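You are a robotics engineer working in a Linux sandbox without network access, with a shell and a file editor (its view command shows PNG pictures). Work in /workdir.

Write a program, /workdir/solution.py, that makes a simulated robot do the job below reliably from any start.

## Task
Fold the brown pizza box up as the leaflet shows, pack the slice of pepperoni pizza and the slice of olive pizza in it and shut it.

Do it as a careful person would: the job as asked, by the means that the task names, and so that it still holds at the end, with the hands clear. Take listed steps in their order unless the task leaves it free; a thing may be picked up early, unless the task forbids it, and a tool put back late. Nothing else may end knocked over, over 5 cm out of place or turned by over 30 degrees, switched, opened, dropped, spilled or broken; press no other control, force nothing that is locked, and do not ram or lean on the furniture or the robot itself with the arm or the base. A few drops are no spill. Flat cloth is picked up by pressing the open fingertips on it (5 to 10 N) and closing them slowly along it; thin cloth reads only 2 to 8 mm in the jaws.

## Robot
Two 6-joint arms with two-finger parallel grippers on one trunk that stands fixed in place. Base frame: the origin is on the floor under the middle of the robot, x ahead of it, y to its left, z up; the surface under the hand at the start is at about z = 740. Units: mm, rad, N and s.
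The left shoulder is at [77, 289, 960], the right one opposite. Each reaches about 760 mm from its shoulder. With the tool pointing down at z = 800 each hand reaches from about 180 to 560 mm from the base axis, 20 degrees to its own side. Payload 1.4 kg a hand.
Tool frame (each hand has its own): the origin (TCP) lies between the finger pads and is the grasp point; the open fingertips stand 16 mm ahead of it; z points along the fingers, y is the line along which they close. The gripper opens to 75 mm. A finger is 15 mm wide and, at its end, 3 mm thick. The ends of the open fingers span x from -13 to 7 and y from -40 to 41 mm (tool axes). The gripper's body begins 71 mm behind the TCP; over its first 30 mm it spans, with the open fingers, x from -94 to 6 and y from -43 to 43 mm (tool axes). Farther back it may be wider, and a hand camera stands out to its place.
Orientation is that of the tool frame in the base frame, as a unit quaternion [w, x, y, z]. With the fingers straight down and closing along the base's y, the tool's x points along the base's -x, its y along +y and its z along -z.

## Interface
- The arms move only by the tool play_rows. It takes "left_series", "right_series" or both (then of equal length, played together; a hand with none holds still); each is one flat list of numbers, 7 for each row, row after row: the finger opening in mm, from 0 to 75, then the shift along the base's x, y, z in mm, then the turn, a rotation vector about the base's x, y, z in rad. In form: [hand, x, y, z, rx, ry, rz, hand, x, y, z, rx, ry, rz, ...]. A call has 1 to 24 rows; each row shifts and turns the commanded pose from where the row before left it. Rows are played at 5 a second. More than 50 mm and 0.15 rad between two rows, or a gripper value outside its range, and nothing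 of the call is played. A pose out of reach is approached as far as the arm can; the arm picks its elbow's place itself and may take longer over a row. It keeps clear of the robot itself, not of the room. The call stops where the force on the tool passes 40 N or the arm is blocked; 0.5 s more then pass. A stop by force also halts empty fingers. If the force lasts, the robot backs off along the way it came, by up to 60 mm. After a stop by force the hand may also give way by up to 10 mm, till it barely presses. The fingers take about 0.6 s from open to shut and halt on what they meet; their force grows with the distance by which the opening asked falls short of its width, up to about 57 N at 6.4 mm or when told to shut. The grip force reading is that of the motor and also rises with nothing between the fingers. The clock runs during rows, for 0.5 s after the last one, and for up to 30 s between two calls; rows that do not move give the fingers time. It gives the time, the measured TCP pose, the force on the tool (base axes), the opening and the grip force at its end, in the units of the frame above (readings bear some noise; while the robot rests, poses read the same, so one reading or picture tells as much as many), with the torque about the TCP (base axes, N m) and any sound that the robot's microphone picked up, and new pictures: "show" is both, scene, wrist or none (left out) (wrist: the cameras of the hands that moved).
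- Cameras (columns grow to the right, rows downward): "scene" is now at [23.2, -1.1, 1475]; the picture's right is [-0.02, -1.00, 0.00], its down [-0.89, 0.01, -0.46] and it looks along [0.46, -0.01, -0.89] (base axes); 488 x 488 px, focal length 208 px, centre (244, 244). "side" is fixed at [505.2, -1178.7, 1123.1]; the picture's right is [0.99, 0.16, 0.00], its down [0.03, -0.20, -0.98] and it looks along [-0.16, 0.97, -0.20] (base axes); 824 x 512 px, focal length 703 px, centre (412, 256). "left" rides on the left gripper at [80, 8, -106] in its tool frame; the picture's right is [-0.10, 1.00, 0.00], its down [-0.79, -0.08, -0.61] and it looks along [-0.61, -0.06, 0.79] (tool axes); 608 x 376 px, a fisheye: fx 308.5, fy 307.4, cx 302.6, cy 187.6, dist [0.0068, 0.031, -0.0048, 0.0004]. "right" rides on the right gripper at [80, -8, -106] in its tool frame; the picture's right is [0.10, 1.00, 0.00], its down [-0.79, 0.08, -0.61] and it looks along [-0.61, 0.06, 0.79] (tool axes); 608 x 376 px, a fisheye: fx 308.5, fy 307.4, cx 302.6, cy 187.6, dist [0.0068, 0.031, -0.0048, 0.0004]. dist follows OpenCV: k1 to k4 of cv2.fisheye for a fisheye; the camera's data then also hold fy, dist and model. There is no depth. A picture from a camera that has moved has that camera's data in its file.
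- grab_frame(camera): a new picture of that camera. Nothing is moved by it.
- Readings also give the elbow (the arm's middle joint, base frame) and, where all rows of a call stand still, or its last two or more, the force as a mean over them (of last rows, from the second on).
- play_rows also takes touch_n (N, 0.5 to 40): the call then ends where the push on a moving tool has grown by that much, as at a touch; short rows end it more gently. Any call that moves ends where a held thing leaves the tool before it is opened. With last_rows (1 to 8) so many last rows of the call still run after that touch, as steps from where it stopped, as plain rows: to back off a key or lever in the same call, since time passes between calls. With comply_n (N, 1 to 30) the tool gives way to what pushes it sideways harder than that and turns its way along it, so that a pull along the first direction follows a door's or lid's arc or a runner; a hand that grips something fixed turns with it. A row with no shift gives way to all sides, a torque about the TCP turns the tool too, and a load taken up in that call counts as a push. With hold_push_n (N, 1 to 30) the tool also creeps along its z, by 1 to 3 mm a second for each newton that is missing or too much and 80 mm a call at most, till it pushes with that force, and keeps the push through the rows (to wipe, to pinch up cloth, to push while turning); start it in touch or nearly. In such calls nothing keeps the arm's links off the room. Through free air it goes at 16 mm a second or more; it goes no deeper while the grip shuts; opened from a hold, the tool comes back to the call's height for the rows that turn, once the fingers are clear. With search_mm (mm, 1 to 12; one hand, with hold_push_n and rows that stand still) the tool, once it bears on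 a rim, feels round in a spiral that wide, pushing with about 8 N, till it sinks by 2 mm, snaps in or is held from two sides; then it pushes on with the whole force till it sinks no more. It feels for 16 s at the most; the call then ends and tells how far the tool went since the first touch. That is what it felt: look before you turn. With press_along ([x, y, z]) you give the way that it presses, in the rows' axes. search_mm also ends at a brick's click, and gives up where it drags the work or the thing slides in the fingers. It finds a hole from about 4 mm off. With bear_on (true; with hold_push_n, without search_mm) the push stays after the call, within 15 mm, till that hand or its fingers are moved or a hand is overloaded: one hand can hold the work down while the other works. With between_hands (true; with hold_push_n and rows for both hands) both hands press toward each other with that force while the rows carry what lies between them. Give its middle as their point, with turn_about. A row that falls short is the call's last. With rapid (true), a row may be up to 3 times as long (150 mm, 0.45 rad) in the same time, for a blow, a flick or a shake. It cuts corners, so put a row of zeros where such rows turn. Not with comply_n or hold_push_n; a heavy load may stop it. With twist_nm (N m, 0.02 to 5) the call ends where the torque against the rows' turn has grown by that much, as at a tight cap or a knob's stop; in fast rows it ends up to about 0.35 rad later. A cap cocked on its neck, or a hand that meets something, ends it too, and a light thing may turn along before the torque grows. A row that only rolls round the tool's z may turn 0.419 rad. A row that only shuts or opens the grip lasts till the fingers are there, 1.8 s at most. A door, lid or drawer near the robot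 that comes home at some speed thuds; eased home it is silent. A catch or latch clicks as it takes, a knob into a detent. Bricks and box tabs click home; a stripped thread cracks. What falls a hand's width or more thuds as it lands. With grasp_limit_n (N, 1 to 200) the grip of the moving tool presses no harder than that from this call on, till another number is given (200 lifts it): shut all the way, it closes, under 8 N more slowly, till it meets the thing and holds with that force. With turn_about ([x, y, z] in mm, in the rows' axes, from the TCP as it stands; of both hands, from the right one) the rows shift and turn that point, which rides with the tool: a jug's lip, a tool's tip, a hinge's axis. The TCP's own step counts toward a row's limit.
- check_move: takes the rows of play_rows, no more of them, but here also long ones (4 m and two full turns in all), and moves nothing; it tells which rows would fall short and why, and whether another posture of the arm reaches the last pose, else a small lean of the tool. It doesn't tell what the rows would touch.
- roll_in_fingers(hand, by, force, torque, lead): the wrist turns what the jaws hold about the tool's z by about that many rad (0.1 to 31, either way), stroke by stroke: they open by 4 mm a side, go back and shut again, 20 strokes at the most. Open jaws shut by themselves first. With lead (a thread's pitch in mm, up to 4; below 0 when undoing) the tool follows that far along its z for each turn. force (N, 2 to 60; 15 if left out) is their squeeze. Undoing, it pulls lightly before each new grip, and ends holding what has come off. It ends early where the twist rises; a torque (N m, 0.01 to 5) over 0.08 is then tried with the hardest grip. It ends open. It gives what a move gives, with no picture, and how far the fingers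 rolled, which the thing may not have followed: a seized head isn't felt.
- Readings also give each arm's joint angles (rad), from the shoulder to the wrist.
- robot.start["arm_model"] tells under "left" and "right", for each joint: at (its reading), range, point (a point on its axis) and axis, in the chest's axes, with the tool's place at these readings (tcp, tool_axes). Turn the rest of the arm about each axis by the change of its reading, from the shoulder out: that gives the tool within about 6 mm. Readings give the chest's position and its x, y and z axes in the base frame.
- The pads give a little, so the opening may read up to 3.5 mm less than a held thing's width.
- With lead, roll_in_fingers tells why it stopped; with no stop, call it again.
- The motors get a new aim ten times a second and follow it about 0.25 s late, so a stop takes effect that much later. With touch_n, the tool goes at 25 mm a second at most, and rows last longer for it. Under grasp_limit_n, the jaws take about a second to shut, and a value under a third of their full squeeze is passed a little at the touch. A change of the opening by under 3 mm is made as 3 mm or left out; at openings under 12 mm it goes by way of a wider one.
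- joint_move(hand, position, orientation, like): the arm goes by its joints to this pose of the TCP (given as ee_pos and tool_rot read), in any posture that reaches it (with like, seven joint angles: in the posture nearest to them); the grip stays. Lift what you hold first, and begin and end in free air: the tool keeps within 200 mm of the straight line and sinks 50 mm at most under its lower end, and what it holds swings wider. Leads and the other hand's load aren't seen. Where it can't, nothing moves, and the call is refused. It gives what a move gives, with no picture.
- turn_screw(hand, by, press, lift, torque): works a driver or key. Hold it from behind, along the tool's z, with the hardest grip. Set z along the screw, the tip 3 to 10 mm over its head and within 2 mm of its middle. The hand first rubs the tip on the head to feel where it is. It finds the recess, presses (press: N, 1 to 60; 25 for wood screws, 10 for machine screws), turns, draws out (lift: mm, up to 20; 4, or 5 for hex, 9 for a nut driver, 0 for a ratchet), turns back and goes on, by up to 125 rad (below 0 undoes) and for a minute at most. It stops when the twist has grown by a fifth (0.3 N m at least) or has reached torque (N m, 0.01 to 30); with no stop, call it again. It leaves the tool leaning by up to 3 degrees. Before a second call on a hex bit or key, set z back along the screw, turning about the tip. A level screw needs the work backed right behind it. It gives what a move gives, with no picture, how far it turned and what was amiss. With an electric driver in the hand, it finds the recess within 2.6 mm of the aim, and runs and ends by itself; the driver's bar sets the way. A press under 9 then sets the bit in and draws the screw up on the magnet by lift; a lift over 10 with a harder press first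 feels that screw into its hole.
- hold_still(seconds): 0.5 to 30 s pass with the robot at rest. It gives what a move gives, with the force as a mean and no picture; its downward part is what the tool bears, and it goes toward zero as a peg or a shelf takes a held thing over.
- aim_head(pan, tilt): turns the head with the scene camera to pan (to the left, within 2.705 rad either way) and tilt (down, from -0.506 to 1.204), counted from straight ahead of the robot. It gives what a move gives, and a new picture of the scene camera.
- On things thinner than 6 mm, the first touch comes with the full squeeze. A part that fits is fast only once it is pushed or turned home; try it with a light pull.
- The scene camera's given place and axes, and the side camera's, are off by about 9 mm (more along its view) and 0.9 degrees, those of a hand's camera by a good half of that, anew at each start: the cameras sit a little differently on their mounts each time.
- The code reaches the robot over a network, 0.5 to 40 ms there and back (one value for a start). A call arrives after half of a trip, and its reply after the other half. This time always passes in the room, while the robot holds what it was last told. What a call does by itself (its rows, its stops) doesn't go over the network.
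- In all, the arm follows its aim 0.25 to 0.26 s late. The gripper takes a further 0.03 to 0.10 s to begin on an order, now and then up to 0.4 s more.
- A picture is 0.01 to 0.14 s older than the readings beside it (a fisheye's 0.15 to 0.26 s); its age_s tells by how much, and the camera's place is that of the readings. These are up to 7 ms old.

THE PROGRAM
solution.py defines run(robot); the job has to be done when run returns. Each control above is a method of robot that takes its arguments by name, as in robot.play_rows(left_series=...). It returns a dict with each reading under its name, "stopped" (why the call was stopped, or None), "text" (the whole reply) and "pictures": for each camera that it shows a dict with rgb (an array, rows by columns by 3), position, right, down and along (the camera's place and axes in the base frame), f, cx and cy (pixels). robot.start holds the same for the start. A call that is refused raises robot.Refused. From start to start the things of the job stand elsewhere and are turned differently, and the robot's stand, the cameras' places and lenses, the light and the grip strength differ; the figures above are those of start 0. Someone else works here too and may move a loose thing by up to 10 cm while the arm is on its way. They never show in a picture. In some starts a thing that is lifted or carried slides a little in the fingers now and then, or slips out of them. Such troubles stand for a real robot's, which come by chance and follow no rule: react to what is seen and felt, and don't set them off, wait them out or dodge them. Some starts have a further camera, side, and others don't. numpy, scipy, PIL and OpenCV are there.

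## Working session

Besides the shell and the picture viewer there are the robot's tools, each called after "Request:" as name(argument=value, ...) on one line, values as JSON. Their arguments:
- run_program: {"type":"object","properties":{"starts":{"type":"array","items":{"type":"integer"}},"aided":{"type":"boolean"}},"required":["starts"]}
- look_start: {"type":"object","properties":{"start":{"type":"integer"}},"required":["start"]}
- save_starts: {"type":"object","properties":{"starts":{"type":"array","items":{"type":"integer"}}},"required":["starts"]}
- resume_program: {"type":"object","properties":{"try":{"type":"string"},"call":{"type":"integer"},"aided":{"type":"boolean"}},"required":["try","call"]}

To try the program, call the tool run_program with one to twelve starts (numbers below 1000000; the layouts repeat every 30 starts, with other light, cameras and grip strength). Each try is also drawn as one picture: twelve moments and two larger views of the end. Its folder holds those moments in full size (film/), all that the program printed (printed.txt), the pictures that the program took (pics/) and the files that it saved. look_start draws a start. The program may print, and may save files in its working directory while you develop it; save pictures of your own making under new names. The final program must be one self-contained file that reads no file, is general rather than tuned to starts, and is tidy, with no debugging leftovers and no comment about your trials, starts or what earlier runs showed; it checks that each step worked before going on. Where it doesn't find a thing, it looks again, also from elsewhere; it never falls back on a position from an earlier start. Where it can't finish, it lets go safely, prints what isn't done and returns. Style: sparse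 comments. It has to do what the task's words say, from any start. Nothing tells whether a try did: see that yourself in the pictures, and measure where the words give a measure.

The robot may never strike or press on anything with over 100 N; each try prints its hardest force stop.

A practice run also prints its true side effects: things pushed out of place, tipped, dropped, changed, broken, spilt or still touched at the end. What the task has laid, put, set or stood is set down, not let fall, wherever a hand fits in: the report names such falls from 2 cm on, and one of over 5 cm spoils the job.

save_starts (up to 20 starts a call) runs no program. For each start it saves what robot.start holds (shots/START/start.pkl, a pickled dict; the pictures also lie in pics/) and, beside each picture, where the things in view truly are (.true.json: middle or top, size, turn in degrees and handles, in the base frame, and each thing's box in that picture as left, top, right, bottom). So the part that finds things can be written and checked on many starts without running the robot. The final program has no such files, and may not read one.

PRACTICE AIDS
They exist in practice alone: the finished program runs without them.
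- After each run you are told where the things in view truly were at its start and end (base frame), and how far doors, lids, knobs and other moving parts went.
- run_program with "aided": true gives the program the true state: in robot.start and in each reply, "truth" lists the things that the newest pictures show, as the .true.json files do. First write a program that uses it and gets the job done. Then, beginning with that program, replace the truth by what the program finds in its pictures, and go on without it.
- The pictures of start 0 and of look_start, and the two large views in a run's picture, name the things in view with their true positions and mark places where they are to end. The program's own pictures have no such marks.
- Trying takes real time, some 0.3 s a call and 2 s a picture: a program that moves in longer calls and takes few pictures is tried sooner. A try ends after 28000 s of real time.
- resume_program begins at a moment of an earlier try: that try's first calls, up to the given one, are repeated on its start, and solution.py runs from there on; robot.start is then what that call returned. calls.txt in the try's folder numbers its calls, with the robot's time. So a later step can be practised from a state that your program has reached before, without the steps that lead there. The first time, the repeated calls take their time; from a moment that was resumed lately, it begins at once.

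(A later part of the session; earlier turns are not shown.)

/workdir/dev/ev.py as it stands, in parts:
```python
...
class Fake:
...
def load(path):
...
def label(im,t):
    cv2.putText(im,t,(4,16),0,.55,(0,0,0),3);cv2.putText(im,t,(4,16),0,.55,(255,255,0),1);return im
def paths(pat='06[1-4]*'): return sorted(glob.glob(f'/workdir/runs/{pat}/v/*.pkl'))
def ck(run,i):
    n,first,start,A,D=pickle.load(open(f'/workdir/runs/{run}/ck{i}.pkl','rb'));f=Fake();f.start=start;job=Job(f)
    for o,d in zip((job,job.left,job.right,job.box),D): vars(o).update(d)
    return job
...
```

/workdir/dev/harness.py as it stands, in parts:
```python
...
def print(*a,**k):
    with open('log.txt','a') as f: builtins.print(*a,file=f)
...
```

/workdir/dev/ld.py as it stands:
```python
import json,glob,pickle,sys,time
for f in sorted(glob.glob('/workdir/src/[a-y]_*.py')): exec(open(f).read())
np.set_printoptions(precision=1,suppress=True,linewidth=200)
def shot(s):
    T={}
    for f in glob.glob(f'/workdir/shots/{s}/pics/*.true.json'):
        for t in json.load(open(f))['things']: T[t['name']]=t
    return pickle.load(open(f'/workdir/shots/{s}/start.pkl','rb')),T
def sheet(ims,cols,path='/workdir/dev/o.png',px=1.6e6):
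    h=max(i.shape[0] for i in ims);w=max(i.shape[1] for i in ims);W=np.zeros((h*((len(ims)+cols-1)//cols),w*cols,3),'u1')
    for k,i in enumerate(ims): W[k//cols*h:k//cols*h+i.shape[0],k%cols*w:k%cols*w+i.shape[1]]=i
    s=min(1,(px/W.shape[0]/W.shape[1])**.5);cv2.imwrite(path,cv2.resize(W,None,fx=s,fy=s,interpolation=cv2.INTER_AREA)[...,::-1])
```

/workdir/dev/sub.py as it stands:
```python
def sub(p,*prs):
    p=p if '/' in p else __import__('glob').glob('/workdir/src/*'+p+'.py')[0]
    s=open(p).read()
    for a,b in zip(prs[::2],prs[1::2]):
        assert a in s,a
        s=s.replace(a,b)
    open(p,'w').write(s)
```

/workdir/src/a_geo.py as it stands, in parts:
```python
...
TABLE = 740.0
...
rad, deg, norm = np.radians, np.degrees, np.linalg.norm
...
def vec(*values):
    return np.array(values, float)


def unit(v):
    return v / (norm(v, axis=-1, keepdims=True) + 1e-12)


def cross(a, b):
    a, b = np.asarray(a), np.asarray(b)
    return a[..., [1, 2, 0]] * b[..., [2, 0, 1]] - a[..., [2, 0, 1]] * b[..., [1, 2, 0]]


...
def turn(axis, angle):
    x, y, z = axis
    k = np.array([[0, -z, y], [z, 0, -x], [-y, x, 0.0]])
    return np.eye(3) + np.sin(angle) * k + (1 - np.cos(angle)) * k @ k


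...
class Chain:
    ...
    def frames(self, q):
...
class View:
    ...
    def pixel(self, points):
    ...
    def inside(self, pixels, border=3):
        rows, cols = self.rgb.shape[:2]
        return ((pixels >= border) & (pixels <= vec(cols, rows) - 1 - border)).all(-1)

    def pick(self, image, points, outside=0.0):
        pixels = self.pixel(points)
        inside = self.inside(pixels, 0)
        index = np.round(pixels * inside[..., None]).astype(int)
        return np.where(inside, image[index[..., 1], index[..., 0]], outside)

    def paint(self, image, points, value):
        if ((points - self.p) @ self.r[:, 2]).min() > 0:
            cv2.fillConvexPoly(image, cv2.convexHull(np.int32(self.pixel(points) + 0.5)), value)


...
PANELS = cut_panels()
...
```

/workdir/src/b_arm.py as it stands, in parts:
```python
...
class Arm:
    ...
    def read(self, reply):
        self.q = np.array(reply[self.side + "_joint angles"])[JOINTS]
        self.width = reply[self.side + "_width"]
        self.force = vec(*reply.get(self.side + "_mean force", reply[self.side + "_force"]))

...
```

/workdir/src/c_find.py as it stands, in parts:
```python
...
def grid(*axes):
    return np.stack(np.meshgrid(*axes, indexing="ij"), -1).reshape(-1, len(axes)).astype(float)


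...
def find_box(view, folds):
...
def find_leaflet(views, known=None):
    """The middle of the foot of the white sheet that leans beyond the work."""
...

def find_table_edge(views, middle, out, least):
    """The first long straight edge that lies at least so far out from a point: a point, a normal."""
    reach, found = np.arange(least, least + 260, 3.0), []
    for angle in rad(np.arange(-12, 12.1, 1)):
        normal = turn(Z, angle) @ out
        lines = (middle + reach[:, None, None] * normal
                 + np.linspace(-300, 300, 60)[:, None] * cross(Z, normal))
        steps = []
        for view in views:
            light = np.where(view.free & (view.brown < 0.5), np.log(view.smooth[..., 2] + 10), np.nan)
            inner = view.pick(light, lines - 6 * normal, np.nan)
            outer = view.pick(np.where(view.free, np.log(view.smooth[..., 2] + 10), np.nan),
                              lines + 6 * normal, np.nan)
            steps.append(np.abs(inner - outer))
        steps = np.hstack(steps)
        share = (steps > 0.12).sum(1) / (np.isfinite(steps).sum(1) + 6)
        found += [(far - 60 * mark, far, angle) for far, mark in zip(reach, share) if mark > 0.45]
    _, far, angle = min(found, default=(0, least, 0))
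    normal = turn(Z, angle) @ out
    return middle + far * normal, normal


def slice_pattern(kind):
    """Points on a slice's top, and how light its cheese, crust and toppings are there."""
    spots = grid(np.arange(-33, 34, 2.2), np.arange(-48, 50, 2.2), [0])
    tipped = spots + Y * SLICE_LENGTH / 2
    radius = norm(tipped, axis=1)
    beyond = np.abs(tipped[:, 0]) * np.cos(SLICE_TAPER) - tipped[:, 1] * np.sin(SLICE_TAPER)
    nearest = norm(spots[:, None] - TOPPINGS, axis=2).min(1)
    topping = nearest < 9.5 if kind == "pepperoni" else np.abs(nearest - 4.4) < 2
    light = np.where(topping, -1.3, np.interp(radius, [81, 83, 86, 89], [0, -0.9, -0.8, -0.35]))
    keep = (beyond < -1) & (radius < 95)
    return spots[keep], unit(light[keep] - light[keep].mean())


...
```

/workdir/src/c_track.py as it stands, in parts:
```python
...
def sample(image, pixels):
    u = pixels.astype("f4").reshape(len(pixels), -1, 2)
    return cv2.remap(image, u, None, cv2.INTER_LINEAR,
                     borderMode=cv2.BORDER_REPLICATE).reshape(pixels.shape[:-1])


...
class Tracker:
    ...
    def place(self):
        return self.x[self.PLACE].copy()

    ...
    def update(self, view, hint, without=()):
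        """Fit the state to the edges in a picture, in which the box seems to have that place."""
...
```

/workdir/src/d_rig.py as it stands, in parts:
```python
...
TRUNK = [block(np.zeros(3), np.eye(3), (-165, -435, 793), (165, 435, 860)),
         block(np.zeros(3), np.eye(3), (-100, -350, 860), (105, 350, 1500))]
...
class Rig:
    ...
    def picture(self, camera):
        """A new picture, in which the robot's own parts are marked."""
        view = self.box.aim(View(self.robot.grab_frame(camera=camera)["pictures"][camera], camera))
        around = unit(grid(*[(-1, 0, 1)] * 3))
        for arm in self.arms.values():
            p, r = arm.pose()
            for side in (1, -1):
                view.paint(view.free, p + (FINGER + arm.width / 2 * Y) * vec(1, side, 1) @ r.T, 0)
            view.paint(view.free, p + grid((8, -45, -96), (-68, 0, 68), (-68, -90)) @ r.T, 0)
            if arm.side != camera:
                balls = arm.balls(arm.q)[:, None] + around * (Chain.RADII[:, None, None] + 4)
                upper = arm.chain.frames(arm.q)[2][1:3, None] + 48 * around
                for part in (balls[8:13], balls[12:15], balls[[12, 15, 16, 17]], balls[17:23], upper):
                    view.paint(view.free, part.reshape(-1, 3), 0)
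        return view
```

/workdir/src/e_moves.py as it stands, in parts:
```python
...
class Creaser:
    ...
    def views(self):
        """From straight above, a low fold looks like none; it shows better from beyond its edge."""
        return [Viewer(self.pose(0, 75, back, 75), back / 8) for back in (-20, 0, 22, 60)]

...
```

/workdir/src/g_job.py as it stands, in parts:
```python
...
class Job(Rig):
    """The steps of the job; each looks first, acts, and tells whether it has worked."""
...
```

```bash
cd /workdir && sed -n '/^def mirrored/,$p' src/a_geo.py; python3 - <<'E'
import sys,re;sys.path.insert(0,'dev')
from sub import sub
s=open('src/c_find.py').read();a=s.index('def find_table_edge');b=s.index('def slice_pattern')
s=s[:a]+'''def find_table_edge(view, place):
    """A point on the table's near edge, or on the end of what is seen of the table, and its normal."""
    light = np.log(view.smooth[..., 2] + 20)
    plain = cv2.erode(view.free * (view.brown < 0.9), np.ones((5, 5), "u1"))
    reach, found = np.arange(60, place[0], 1.5), []
    for angle in rad(np.arange(-15, 15.1, 0.25)):
        normal = turn(Z, angle) @ -X
        lines = (vec(*place[:2], TABLE) + reach[:, None, None] * normal
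                 + np.linspace(place[1] - 500, place[1] + 330, 90)[:, None] * cross(Z, normal))
        pixels, seen = view.pixel(lines), view.pick(plain, lines) > 0
        across = 1.5 * unit(view.pixel(lines + normal) - pixels)
        inner, near, far, outer = (sample(light, pixels + by * across) for by in (-3, -1, 1, 3))
        sharp = np.abs(far - near) - np.abs(near - inner) > 0.025
        share = (sharp & seen).sum(1) / (seen.sum(1) + 8)
        found += [(far - 80 * mark, far, angle) for far, mark in zip(reach, share) if mark > 0.5]
    _, far, angle = min(found, default=(0, place[0] - 170, 0))
    normal = turn(Z, angle) @ -X
    return vec(*place[:2], TABLE) + far * normal, normal


'''+s[b:];open('src/c_find.py','w').write(s)
sub('rig','''        around = unit(grid(*[(-1, 0, 1)] * 3))
''','''        around = unit(grid(*[(-1, 0, 1)] * 3))
        if camera == "scene":
            view.paint(view.free, TRUNK[0][0] + np.sign(around) * (TRUNK[0][2] + vec(8, 8, -20)) - 20 * Z, 0)
''')
E
cat > dev/t1.py <<'E'
exec(open('/workdir/dev/ev.py').read())
from multiprocessing import Pool
def one(n):
    s,T=shot(n);f=Fake();f.start=s;j=Job(f);f.pic=s['pictures']['scene'];v=j.picture('scene');b=T['brown pizza box'];p=vec(*b['centre'][:2],rad(b['yaw']))
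    e,nn=find_table_edge(v,p)
    G=grid(np.arange(500,50,-3.),np.arange(600,-500,-3.),[TABLE]);u=v.pixel(G).reshape(150,-1,2).astype('f4');im=cv2.remap(np.where(v.free[...,None]>0,v.rgb,v.rgb//2+np.uint8([0,0,80])),u,None,cv2.INTER_LINEAR)
    for P in e+np.linspace(-700,700,30)[:,None]*cross(Z,nn): cv2.circle(im,(int((600-P[1])/3),int((500-P[0])/3)),1,(255,0,0),-1)
    return label(im,f'{n} {e[0]:.0f} {deg(nn[1]):.1f} b{p[0]:.0f}')
with Pool(2) as pool: sheet(pool.map(one,map(int,sys.argv[1:])),5,px=2e6)
E
rm -f dev/o.png; time python3 dev/t1.py $(seq 0 39)
```

```text
def mirrored(half):
    return half + [(-x, y) for x, y in half[::-1]]


def cut_panels():
    """name: parent, a point on the crease, the way out from it, outline (flat, anticlockwise)."""
    panels = {
        "base": (None, (0, 0), (0, 0), mirrored([(86.5, -91.5), (86.5, 91.5)])),
        "front": ("base", (0, -91.5), (0, -1), mirrored([(88, -139.7), (88, -91.5)])),
        "top": ("front", (0, -139.7), (0, -1), mirrored([(84, -146.5), (84, -139.7)])),
        "inner": ("top", (0, -146.5), (0, -1), mirrored(
            [(30, -191), (32, -193.7), (64, -193.7), (65.5, -191), (81.7, -191), (84, -146.5)])),
        "back": ("base", (0, 91.5), (0, 1), mirrored([(86.3, 91.5), (86.3, 139.7)])),
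        "lid": ("back", (0, 139.7), (0, 1), mirrored([(82, 139.7), (82, 312.8)])),
        "flap": ("lid", (0, 312.8), (0, 1), mirrored([(78, 312.8), (66, 353.5)])),
    }
    paired = {
        "side": ("base", (86.5, 0), (1, 0),
                 [(86.5, -88.3), (134.7, -88.3), (134.7, 88.3), (86.5, 88.3)]),
        "front ear": ("side", (111, -88.3), (0, -1),
                      [(90, -146.5), (124, -146.5), (133, -129), (133, -88.3), (90, -88.3)]),
        "back ear": ("side", (111, 88.3), (0, 1),
                     [(89.7, 88.3), (132.7, 88.3), (132.7, 124.5), (123.5, 144), (89.7, 144)]),
        "wing": ("lid", (82, 238), (1, 0),
                 [(82, 146.5), (90, 148.3), (100, 154), (107, 162.5), (113, 172), (122, 191),
                  (122, 290.5), (82, 306.4)]),
    }
    for sign in (1, -1):
        for name, (parent, point, out, outline) in paired.items():
            panels[name, sign] = (
                (parent, sign) if parent in paired else parent,
                (sign * point[0], point[1]), (sign * out[0], out[1]),
                [(sign * x, y) for x, y in outline[::sign]])
    return {name: (parent, vec(*point, 0), vec(*out, 0), np.c_[outline, np.zeros(len(outline))])
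            for name, (parent, point, out, outline) in panels.items()}


PANELS = cut_panels()
HINGES = list(PANELS)[1:]


def panel_frames(place, angles):
    """Each panel's frame; with no place, in the box's own frame."""
    frames = {"base": (np.zeros(3), np.eye(3)) if place is None else
              (vec(place[0], place[1], TABLE + CARD / 2), turn(Z, place[2]))}
    for name, angle in zip(HINGES, angles):
        parent, point, out, _ = PANELS[name]
        p, r = frames[parent]
        own = r @ turn(cross(out, Z), angle)
        frames[name] = p + r @ point - own @ point, own
    return frames
real	0m17.350s
user	0m31.644s
sys	0m0.423s
```

View /workdir/dev/o.png

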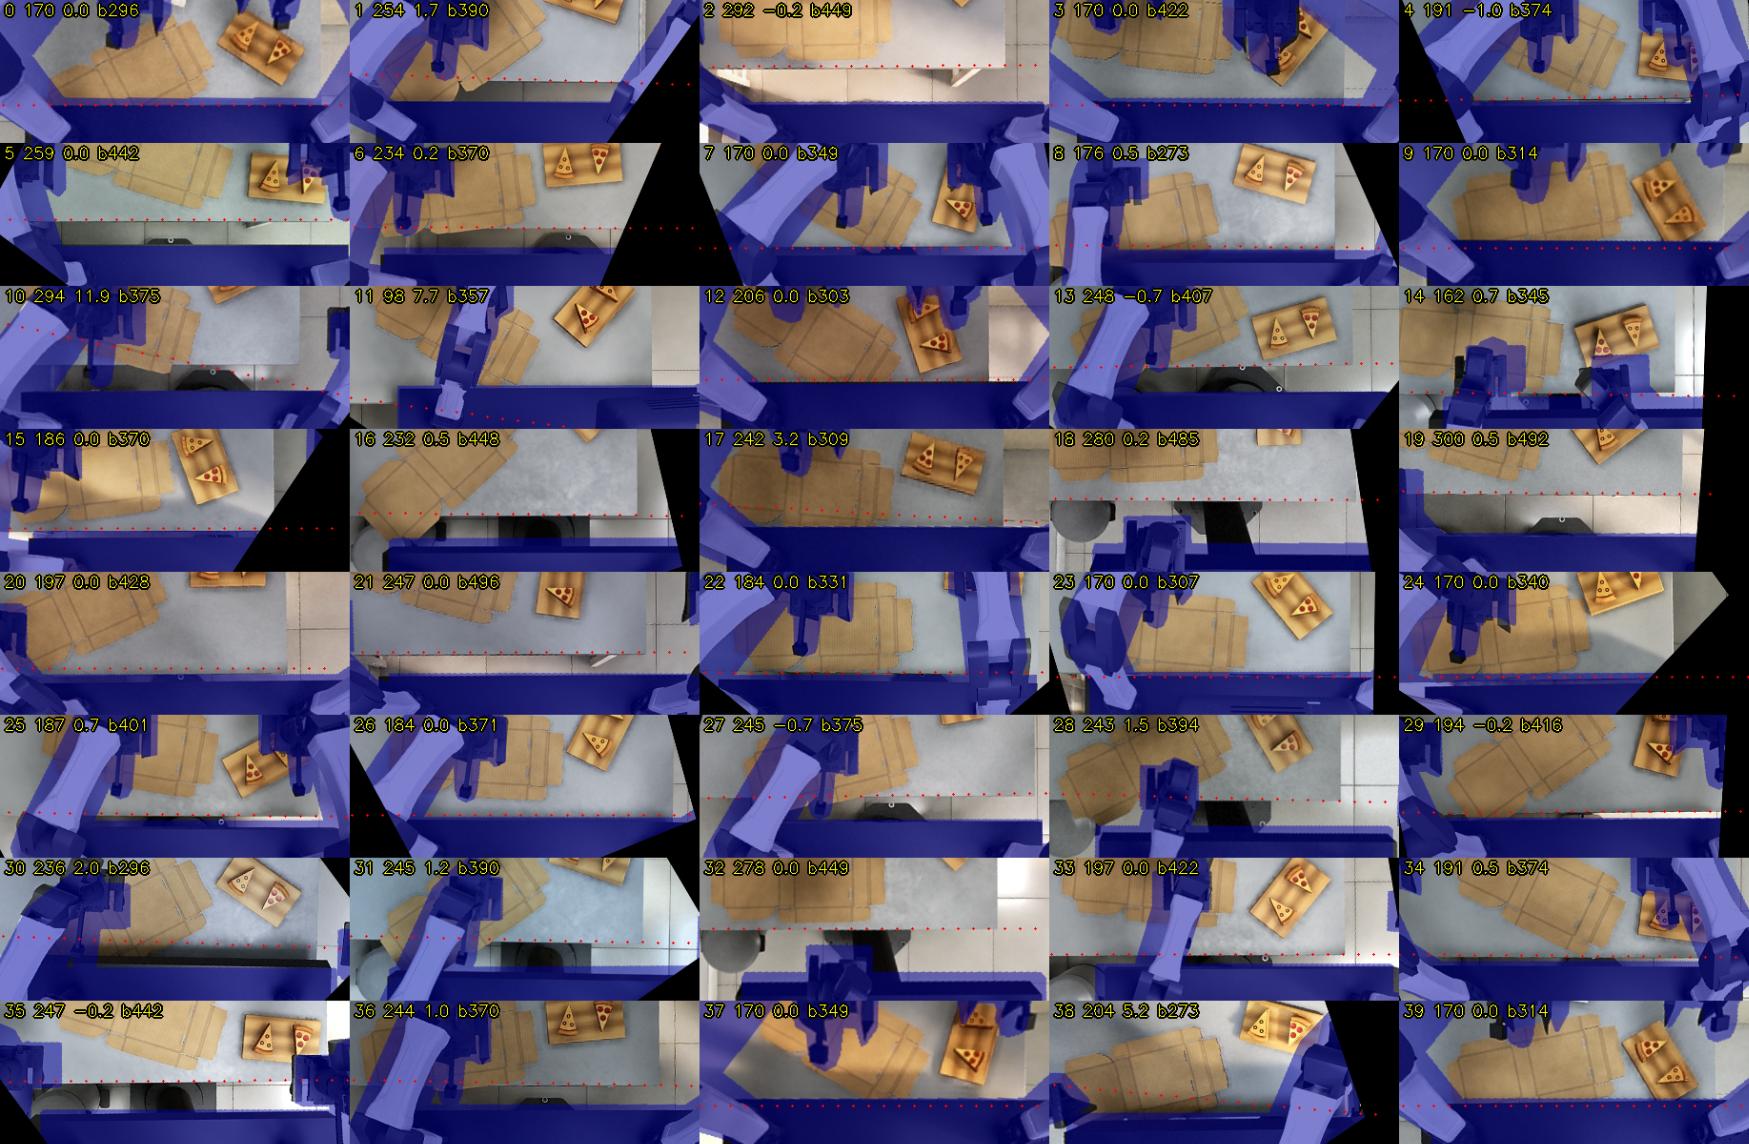

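```bash
cd /workdir && python3 - <<'E'
import sys,re;sys.path.insert(0,'dev')
from sub import sub
sub('find','np.arange(-15, 15.1, 0.25)','np.arange(-4, 4.1, 0.25)',
'''        inner, near, far, outer = (sample(light, pixels + by * across) for by in (-3, -1, 1, 3))
        sharp = np.abs(far - near) - np.abs(near - inner) > 0.025
''','''        inner, near, far = (cv2.blur(sample(light, pixels + by * across), (5, 1)) for by in (-3, -1, 1))
        sharp = np.abs(far - near) - 1.5 * np.abs(near - inner) > 0.03
''','place[1] + 330, 90)','place[1] + 330, 150)','(seen.sum(1) + 8)','(seen.sum(1) + 15)','np.arange(60, place[0], 1.5)','np.arange(50, max(place[0] - 170, 60), 1.5)',
'"""A point on the table\'s near edge, or on the end of what is seen of the table, and its normal."""','"""A point on the table\'s near edge, or where it passes under the trunk, and its normal."""')
sub('job','''        frames, middle = self.box.frames(), vec(*self.box.place[:2], TABLE)
''','','''        nearest = min((p + PANELS[name][3] @ r.T)[:, 0].min() for name, (p, r) in frames.items())
        self.edge = find_table_edge(views, middle, -X, middle[0] - nearest - 10)
''','''        self.edge = find_table_edge(views[0], self.box.place)
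''')
E
rm -f dev/o.png; sed -i 's/px=2e6/px=1.2e6/' dev/t1.py; time python3 dev/t1.py $(seq 0 49)
```

```text
real	0m7.039s
user	0m11.578s
sys	0m0.379s
```

View /workdir/dev/o.png

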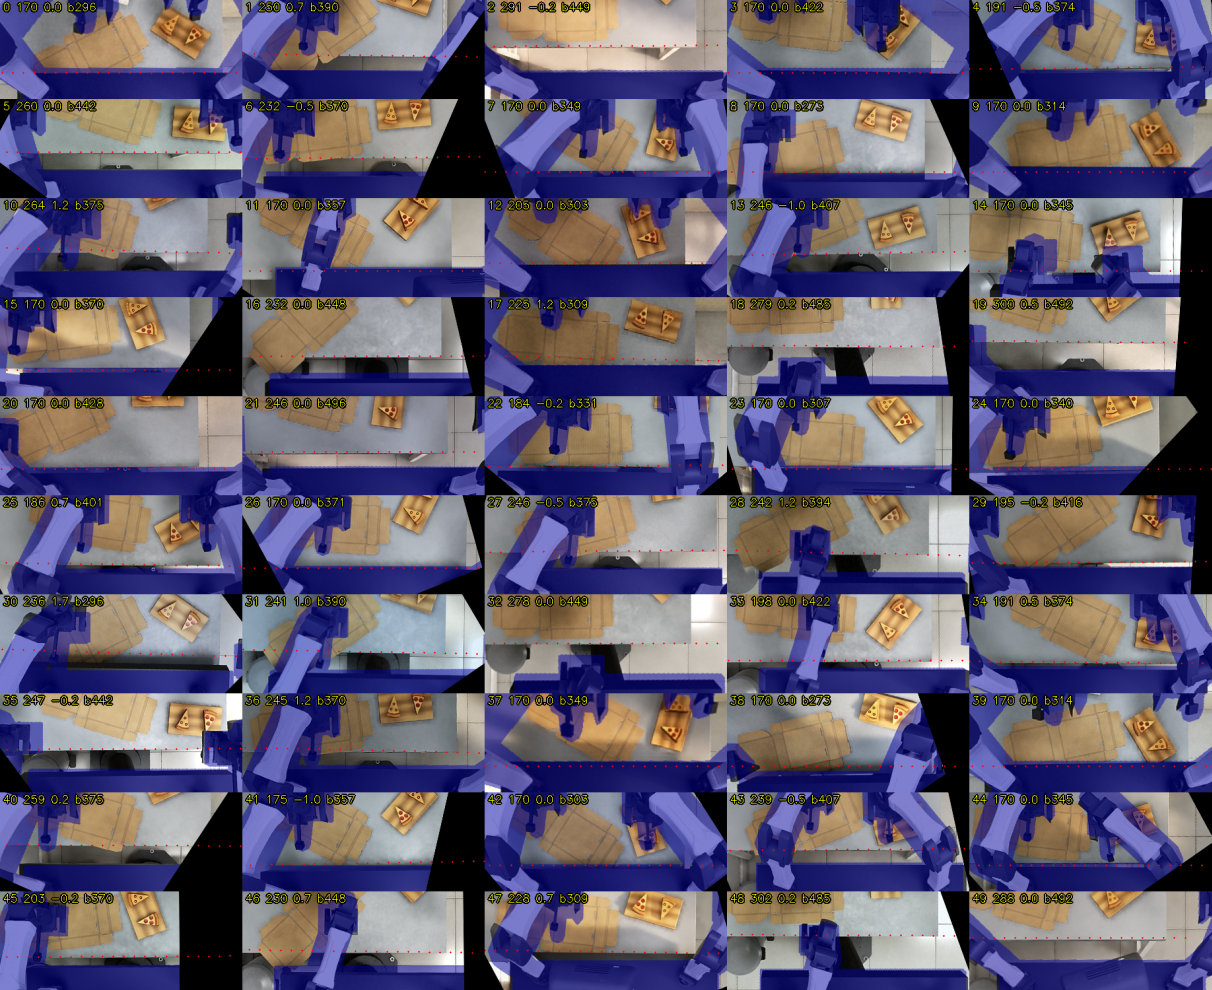

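```bash
cd /workdir && rm -f dev/o.png; python3 - <<'E'
import sys;sys.path.insert(0,'dev')
from ev import *
ims=[]
for n in (0,30):
    s,T=shot(n);ims.append(cv2.resize(s['pictures']['scene']['rgb'],(608,608))[150:526].copy())
s,T=shot(0);ims.append(cv2.resize(s['pictures']['side']['rgb'],(608,376)))
P=[p for p in paths('066_start0') if not os.path.exists(p[:-4]+'_scene.jpg')][:12]
for p in P[1:12:4]:
    j,v,r=load(p);im=v.rgb.copy()
    for x in (170,236):
      for u in v.pixel(grid([x],range(-400,600,20),[TABLE])):
        if v.inside(u,0): cv2.circle(im,tuple(map(int,u)),1,(255,0,0) if x>200 else (0,255,0),-1)
    ims.append(im)
sheet(ims,3,px=1.0e6)
E
cat dev/dry.py | cut -c1-220
```

```text
"""Kinematic dry run: vision replaced by expectations."""
import sys,os,pickle;sys.path.insert(0,'/workdir');os.makedirs('/tmp/dry',exist_ok=True);os.chdir('/tmp/dry');open('log.txt','w')
import solution as S,numpy as np,traceback,time
W=pickle.load(open('/workdir/dev/worlds2.pkl','rb'))
class Mock:
    class Refused(Exception): pass
    n=rows=0
    def reply(s,cam=None):
        r={'stopped':None,'text':'','clock':1.0,'pictures':{},'heard':'click'};s.n+=1
        for n,a in s.job.arms.items(): r.update({n+'_joint angles':np.insert(a.q_plan,2,0),n+'_width':max(a.opening,s.w),n+'_force':[0,0,0],n+'_grip_force':0})
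        if cam: r['pictures'][cam]=s.start['pictures'][cam]
        return r
    def play_rows(s,**k): s.rows+=max(len(v)//7 for n,v in k.items() if 'series' in n);return s.reply()
    def grab_frame(s,camera): return s.reply(camera)
for k in map(int,sys.argv[1:]):
    w=W[k];m=Mock();m.w=2;m.start=pickle.load(open(f'/workdir/shots/{k}/start.pkl','rb'));j=m.job=S.Job(m);t0=time.time()
    S.Tracker.update=S.Tracker.calibrate=S.Tracker.see_fingertips=S.Job.track=lambda *a,**k:1
    S.find_box=lambda *a:(w['box'].copy(),1);S.find_board=lambda *a:(w['board'],1);S.find_leaflet=lambda *a:(w['leaflet'],1);S.find_table_edge=lambda *a:w['edges'][0]
    S.find_slice=lambda v,kind,*a:(w['slices'][S.KINDS.index(kind)].copy(),1)
    def rk(kind,rake=j.rake):
        ok=rake(kind);p=w['slices'][S.KINDS.index(kind)];nc.append('rake' if ok else 'norake')
        if ok: p[:2]=w['board'][:2]-30*S.unit(p[:2]-(60,-300))-(S.turn(S.Z,p[2])@(12*S.Y))[:2]
        return ok
    def ly(arm,way,place,lay=j.lay):
        i=int(np.argmin([S.apart(p,arm.load[1]) for p in w['slices']]));lay(arm,way,place);w['slices'][i]=place
    j.rake,j.lay=rk,ly;w['slices']=list(w['slices'])
    car=j.carry;nc=[];j.carry=lambda *a:(nc.append(i),car(*a))
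    def lg(*a): raise
    j.report=lg
    try:
        for i,st in enumerate(j.steps()): m.w=43 if 'pack' in st[0] else 1;j.achieve(*st)
        print(k,'ok',m.n,m.rows,nc,round(time.time()-t0),flush=True)
    except S.Failed as e: print(k,'step',i,e,[f'{x.name}:{x.lineno}' for x in traceback.extract_tb(e.__traceback__)][-5:],flush=True)
```

View /workdir/dev/o.png

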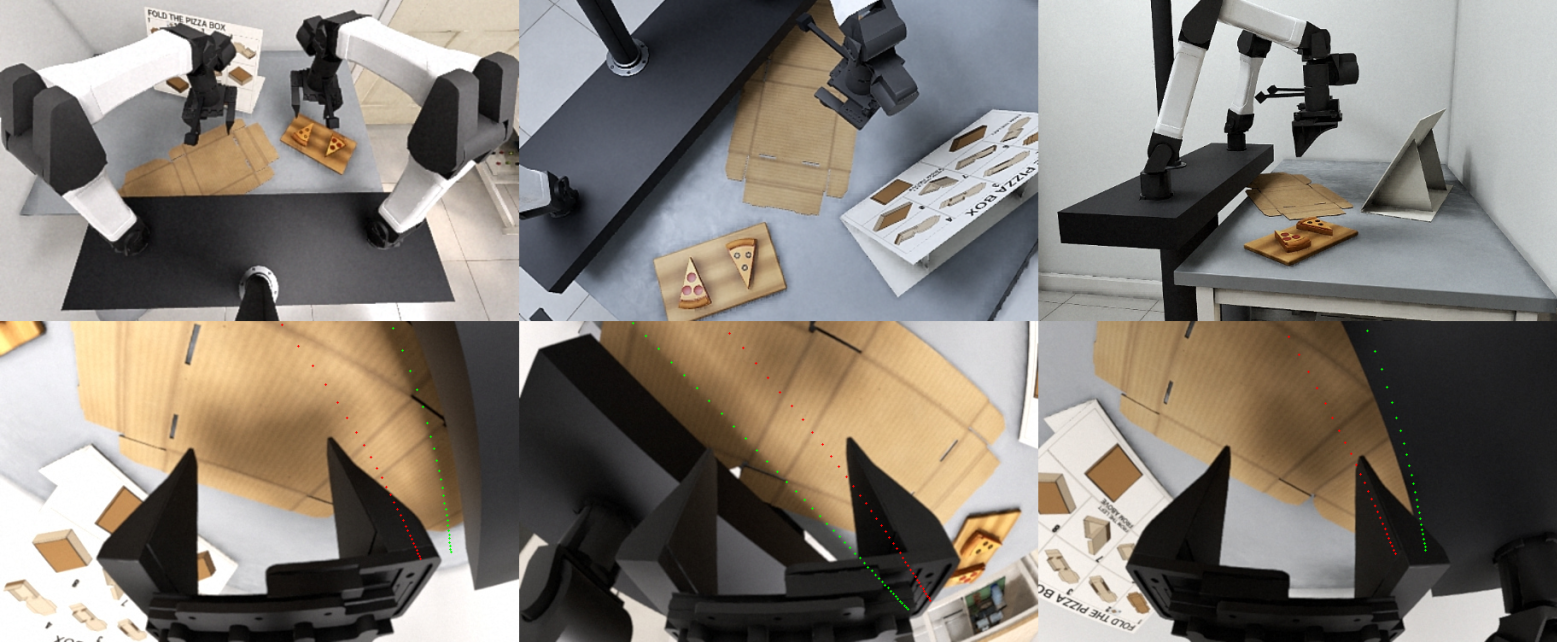

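```bash
cd /workdir && python3 - <<'E'
import sys,re;sys.path.insert(0,'dev')
s=open('src/c_find.py').read();a=s.index('def find_table_edge');b=s.index('def slice_pattern')
s=s[:a]+'''def find_table_edge(view, place):
    """A point on the table's near edge, or where the trunk hides the table, and its normal."""
    light, middle = np.log(view.smooth[..., 2] + 20), vec(*place[:2], TABLE)
    plain = cv2.erode(view.free * (view.brown < 0.9), np.ones((5, 5), "u1"))
    reach, found = np.arange(50, max(place[0] - 170, 60), 1.5), []
    for angle in rad(np.arange(-4, 4.1, 0.25)):
        normal = turn(Z, angle) @ -X
        lines = (middle + reach[:, None, None] * normal
                 + np.linspace(place[1] - 500, place[1] + 330, 150)[:, None] * cross(Z, normal))
        pixels, seen = view.pixel(lines), view.pick(plain, lines) > 0
        across = 1.5 * unit(view.pixel(lines + normal) - pixels)
        before, step, after = np.abs(np.diff(
            [cv2.blur(sample(light, pixels + by * across), (5, 1)) for by in (-3, -1, 1, 3)], axis=0))
        share = (seen & (step > before + after / 2 + 0.03)).sum(1) / (seen.sum(1) + 15)
        found += [(far - 80 * mark, far, angle) for far, mark in zip(reach, share) if mark > 0.5]
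        if angle == 0:
            found.append((np.inf, reach[seen.sum(1) > 25].max(initial=50), 0))
    _, far, angle = min(found)
    normal = turn(Z, angle) @ -X
    return middle + far * normal, normal


'''+s[b:];open('src/c_find.py','w').write(s)
E
cat > dev/t1.py <<'E'
exec(open('/workdir/dev/ev.py').read())
from multiprocessing import Pool
def one(n):
    s,T=shot(n);f=Fake();f.start=s;j=Job(f);f.pic=s['pictures']['scene'];v=j.picture('scene');b=T['brown pizza box'];p=vec(*b['centre'][:2],rad(b['yaw']))
    j.box.x[:3]=p;j.box.cov[:3,:3]*=1e-2;j.box.update(v,find_box(v,j.box.folds)[0]);v=j.picture('scene')
    return find_table_edge(v,p)
with Pool(2) as pool: E=pool.map(one,range(50))
print('; '.join(f'{n}: '+' '.join(f'{e[0][0]:.0f}/{deg(e[1][1]):.1f}' for e in E[n::30]) for n in range(30)))
W=pickle.load(open('/workdir/dev/worlds2.pkl','rb'))
for n in range(30): W[n]['edges']=[max(E[n::30],key=lambda e:e[0][0])]
for n in (0,): W[n]['leaflet']=ck('066_start0',1).leaflet
s,T=shot(42);f=Fake();f.start=s;j=Job(f);f.pic=s['pictures']['scene'];W[12]['leaflet']=find_leaflet([j.picture('scene')])[0]
pickle.dump(W,open('/workdir/dev/worlds2.pkl','wb'))
E
time python3 dev/t1.py
```

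```text
0: 200/0.0 171/0.0; 1: 244/0.5 242/0.0; 2: 288/-0.2 293/0.2; 3: 198/0.0 194/-0.2; 4: 194/-0.5 194/-0.2; 5: 242/0.0 244/-0.2; 6: 241/-0.5 247/0.5; 7: 193/0.2 200/0.0; 8: 174/0.2 170/0.0; 9: 264/0.0 264/0.0; 10: 243/-0.2 241/-0.5; 11: 196/0.0 174/0.0; 12: 204/0.0 184/0.0; 13: 242/0.2 240/0.5; 14: 192/0.2 192/0.2; 15: 191/-0.2 192/0.0; 16: 244/0.2 244/0.2; 17: 202/0.0 194/0.0; 18: 293/-0.2 293/-0.2; 19: 291/0.5 294/0.0; 20: 194/-0.5; 21: 244/0.2; 22: 190/-0.7; 23: 192/0.0; 24: 190/-0.7; 25: 194/0.0; 26: 184/0.0; 27: 243/-0.2; 28: 244/0.5; 29: 190/0.0
real	0m29.469s
user	0m45.449s
sys	0m7.987s
```

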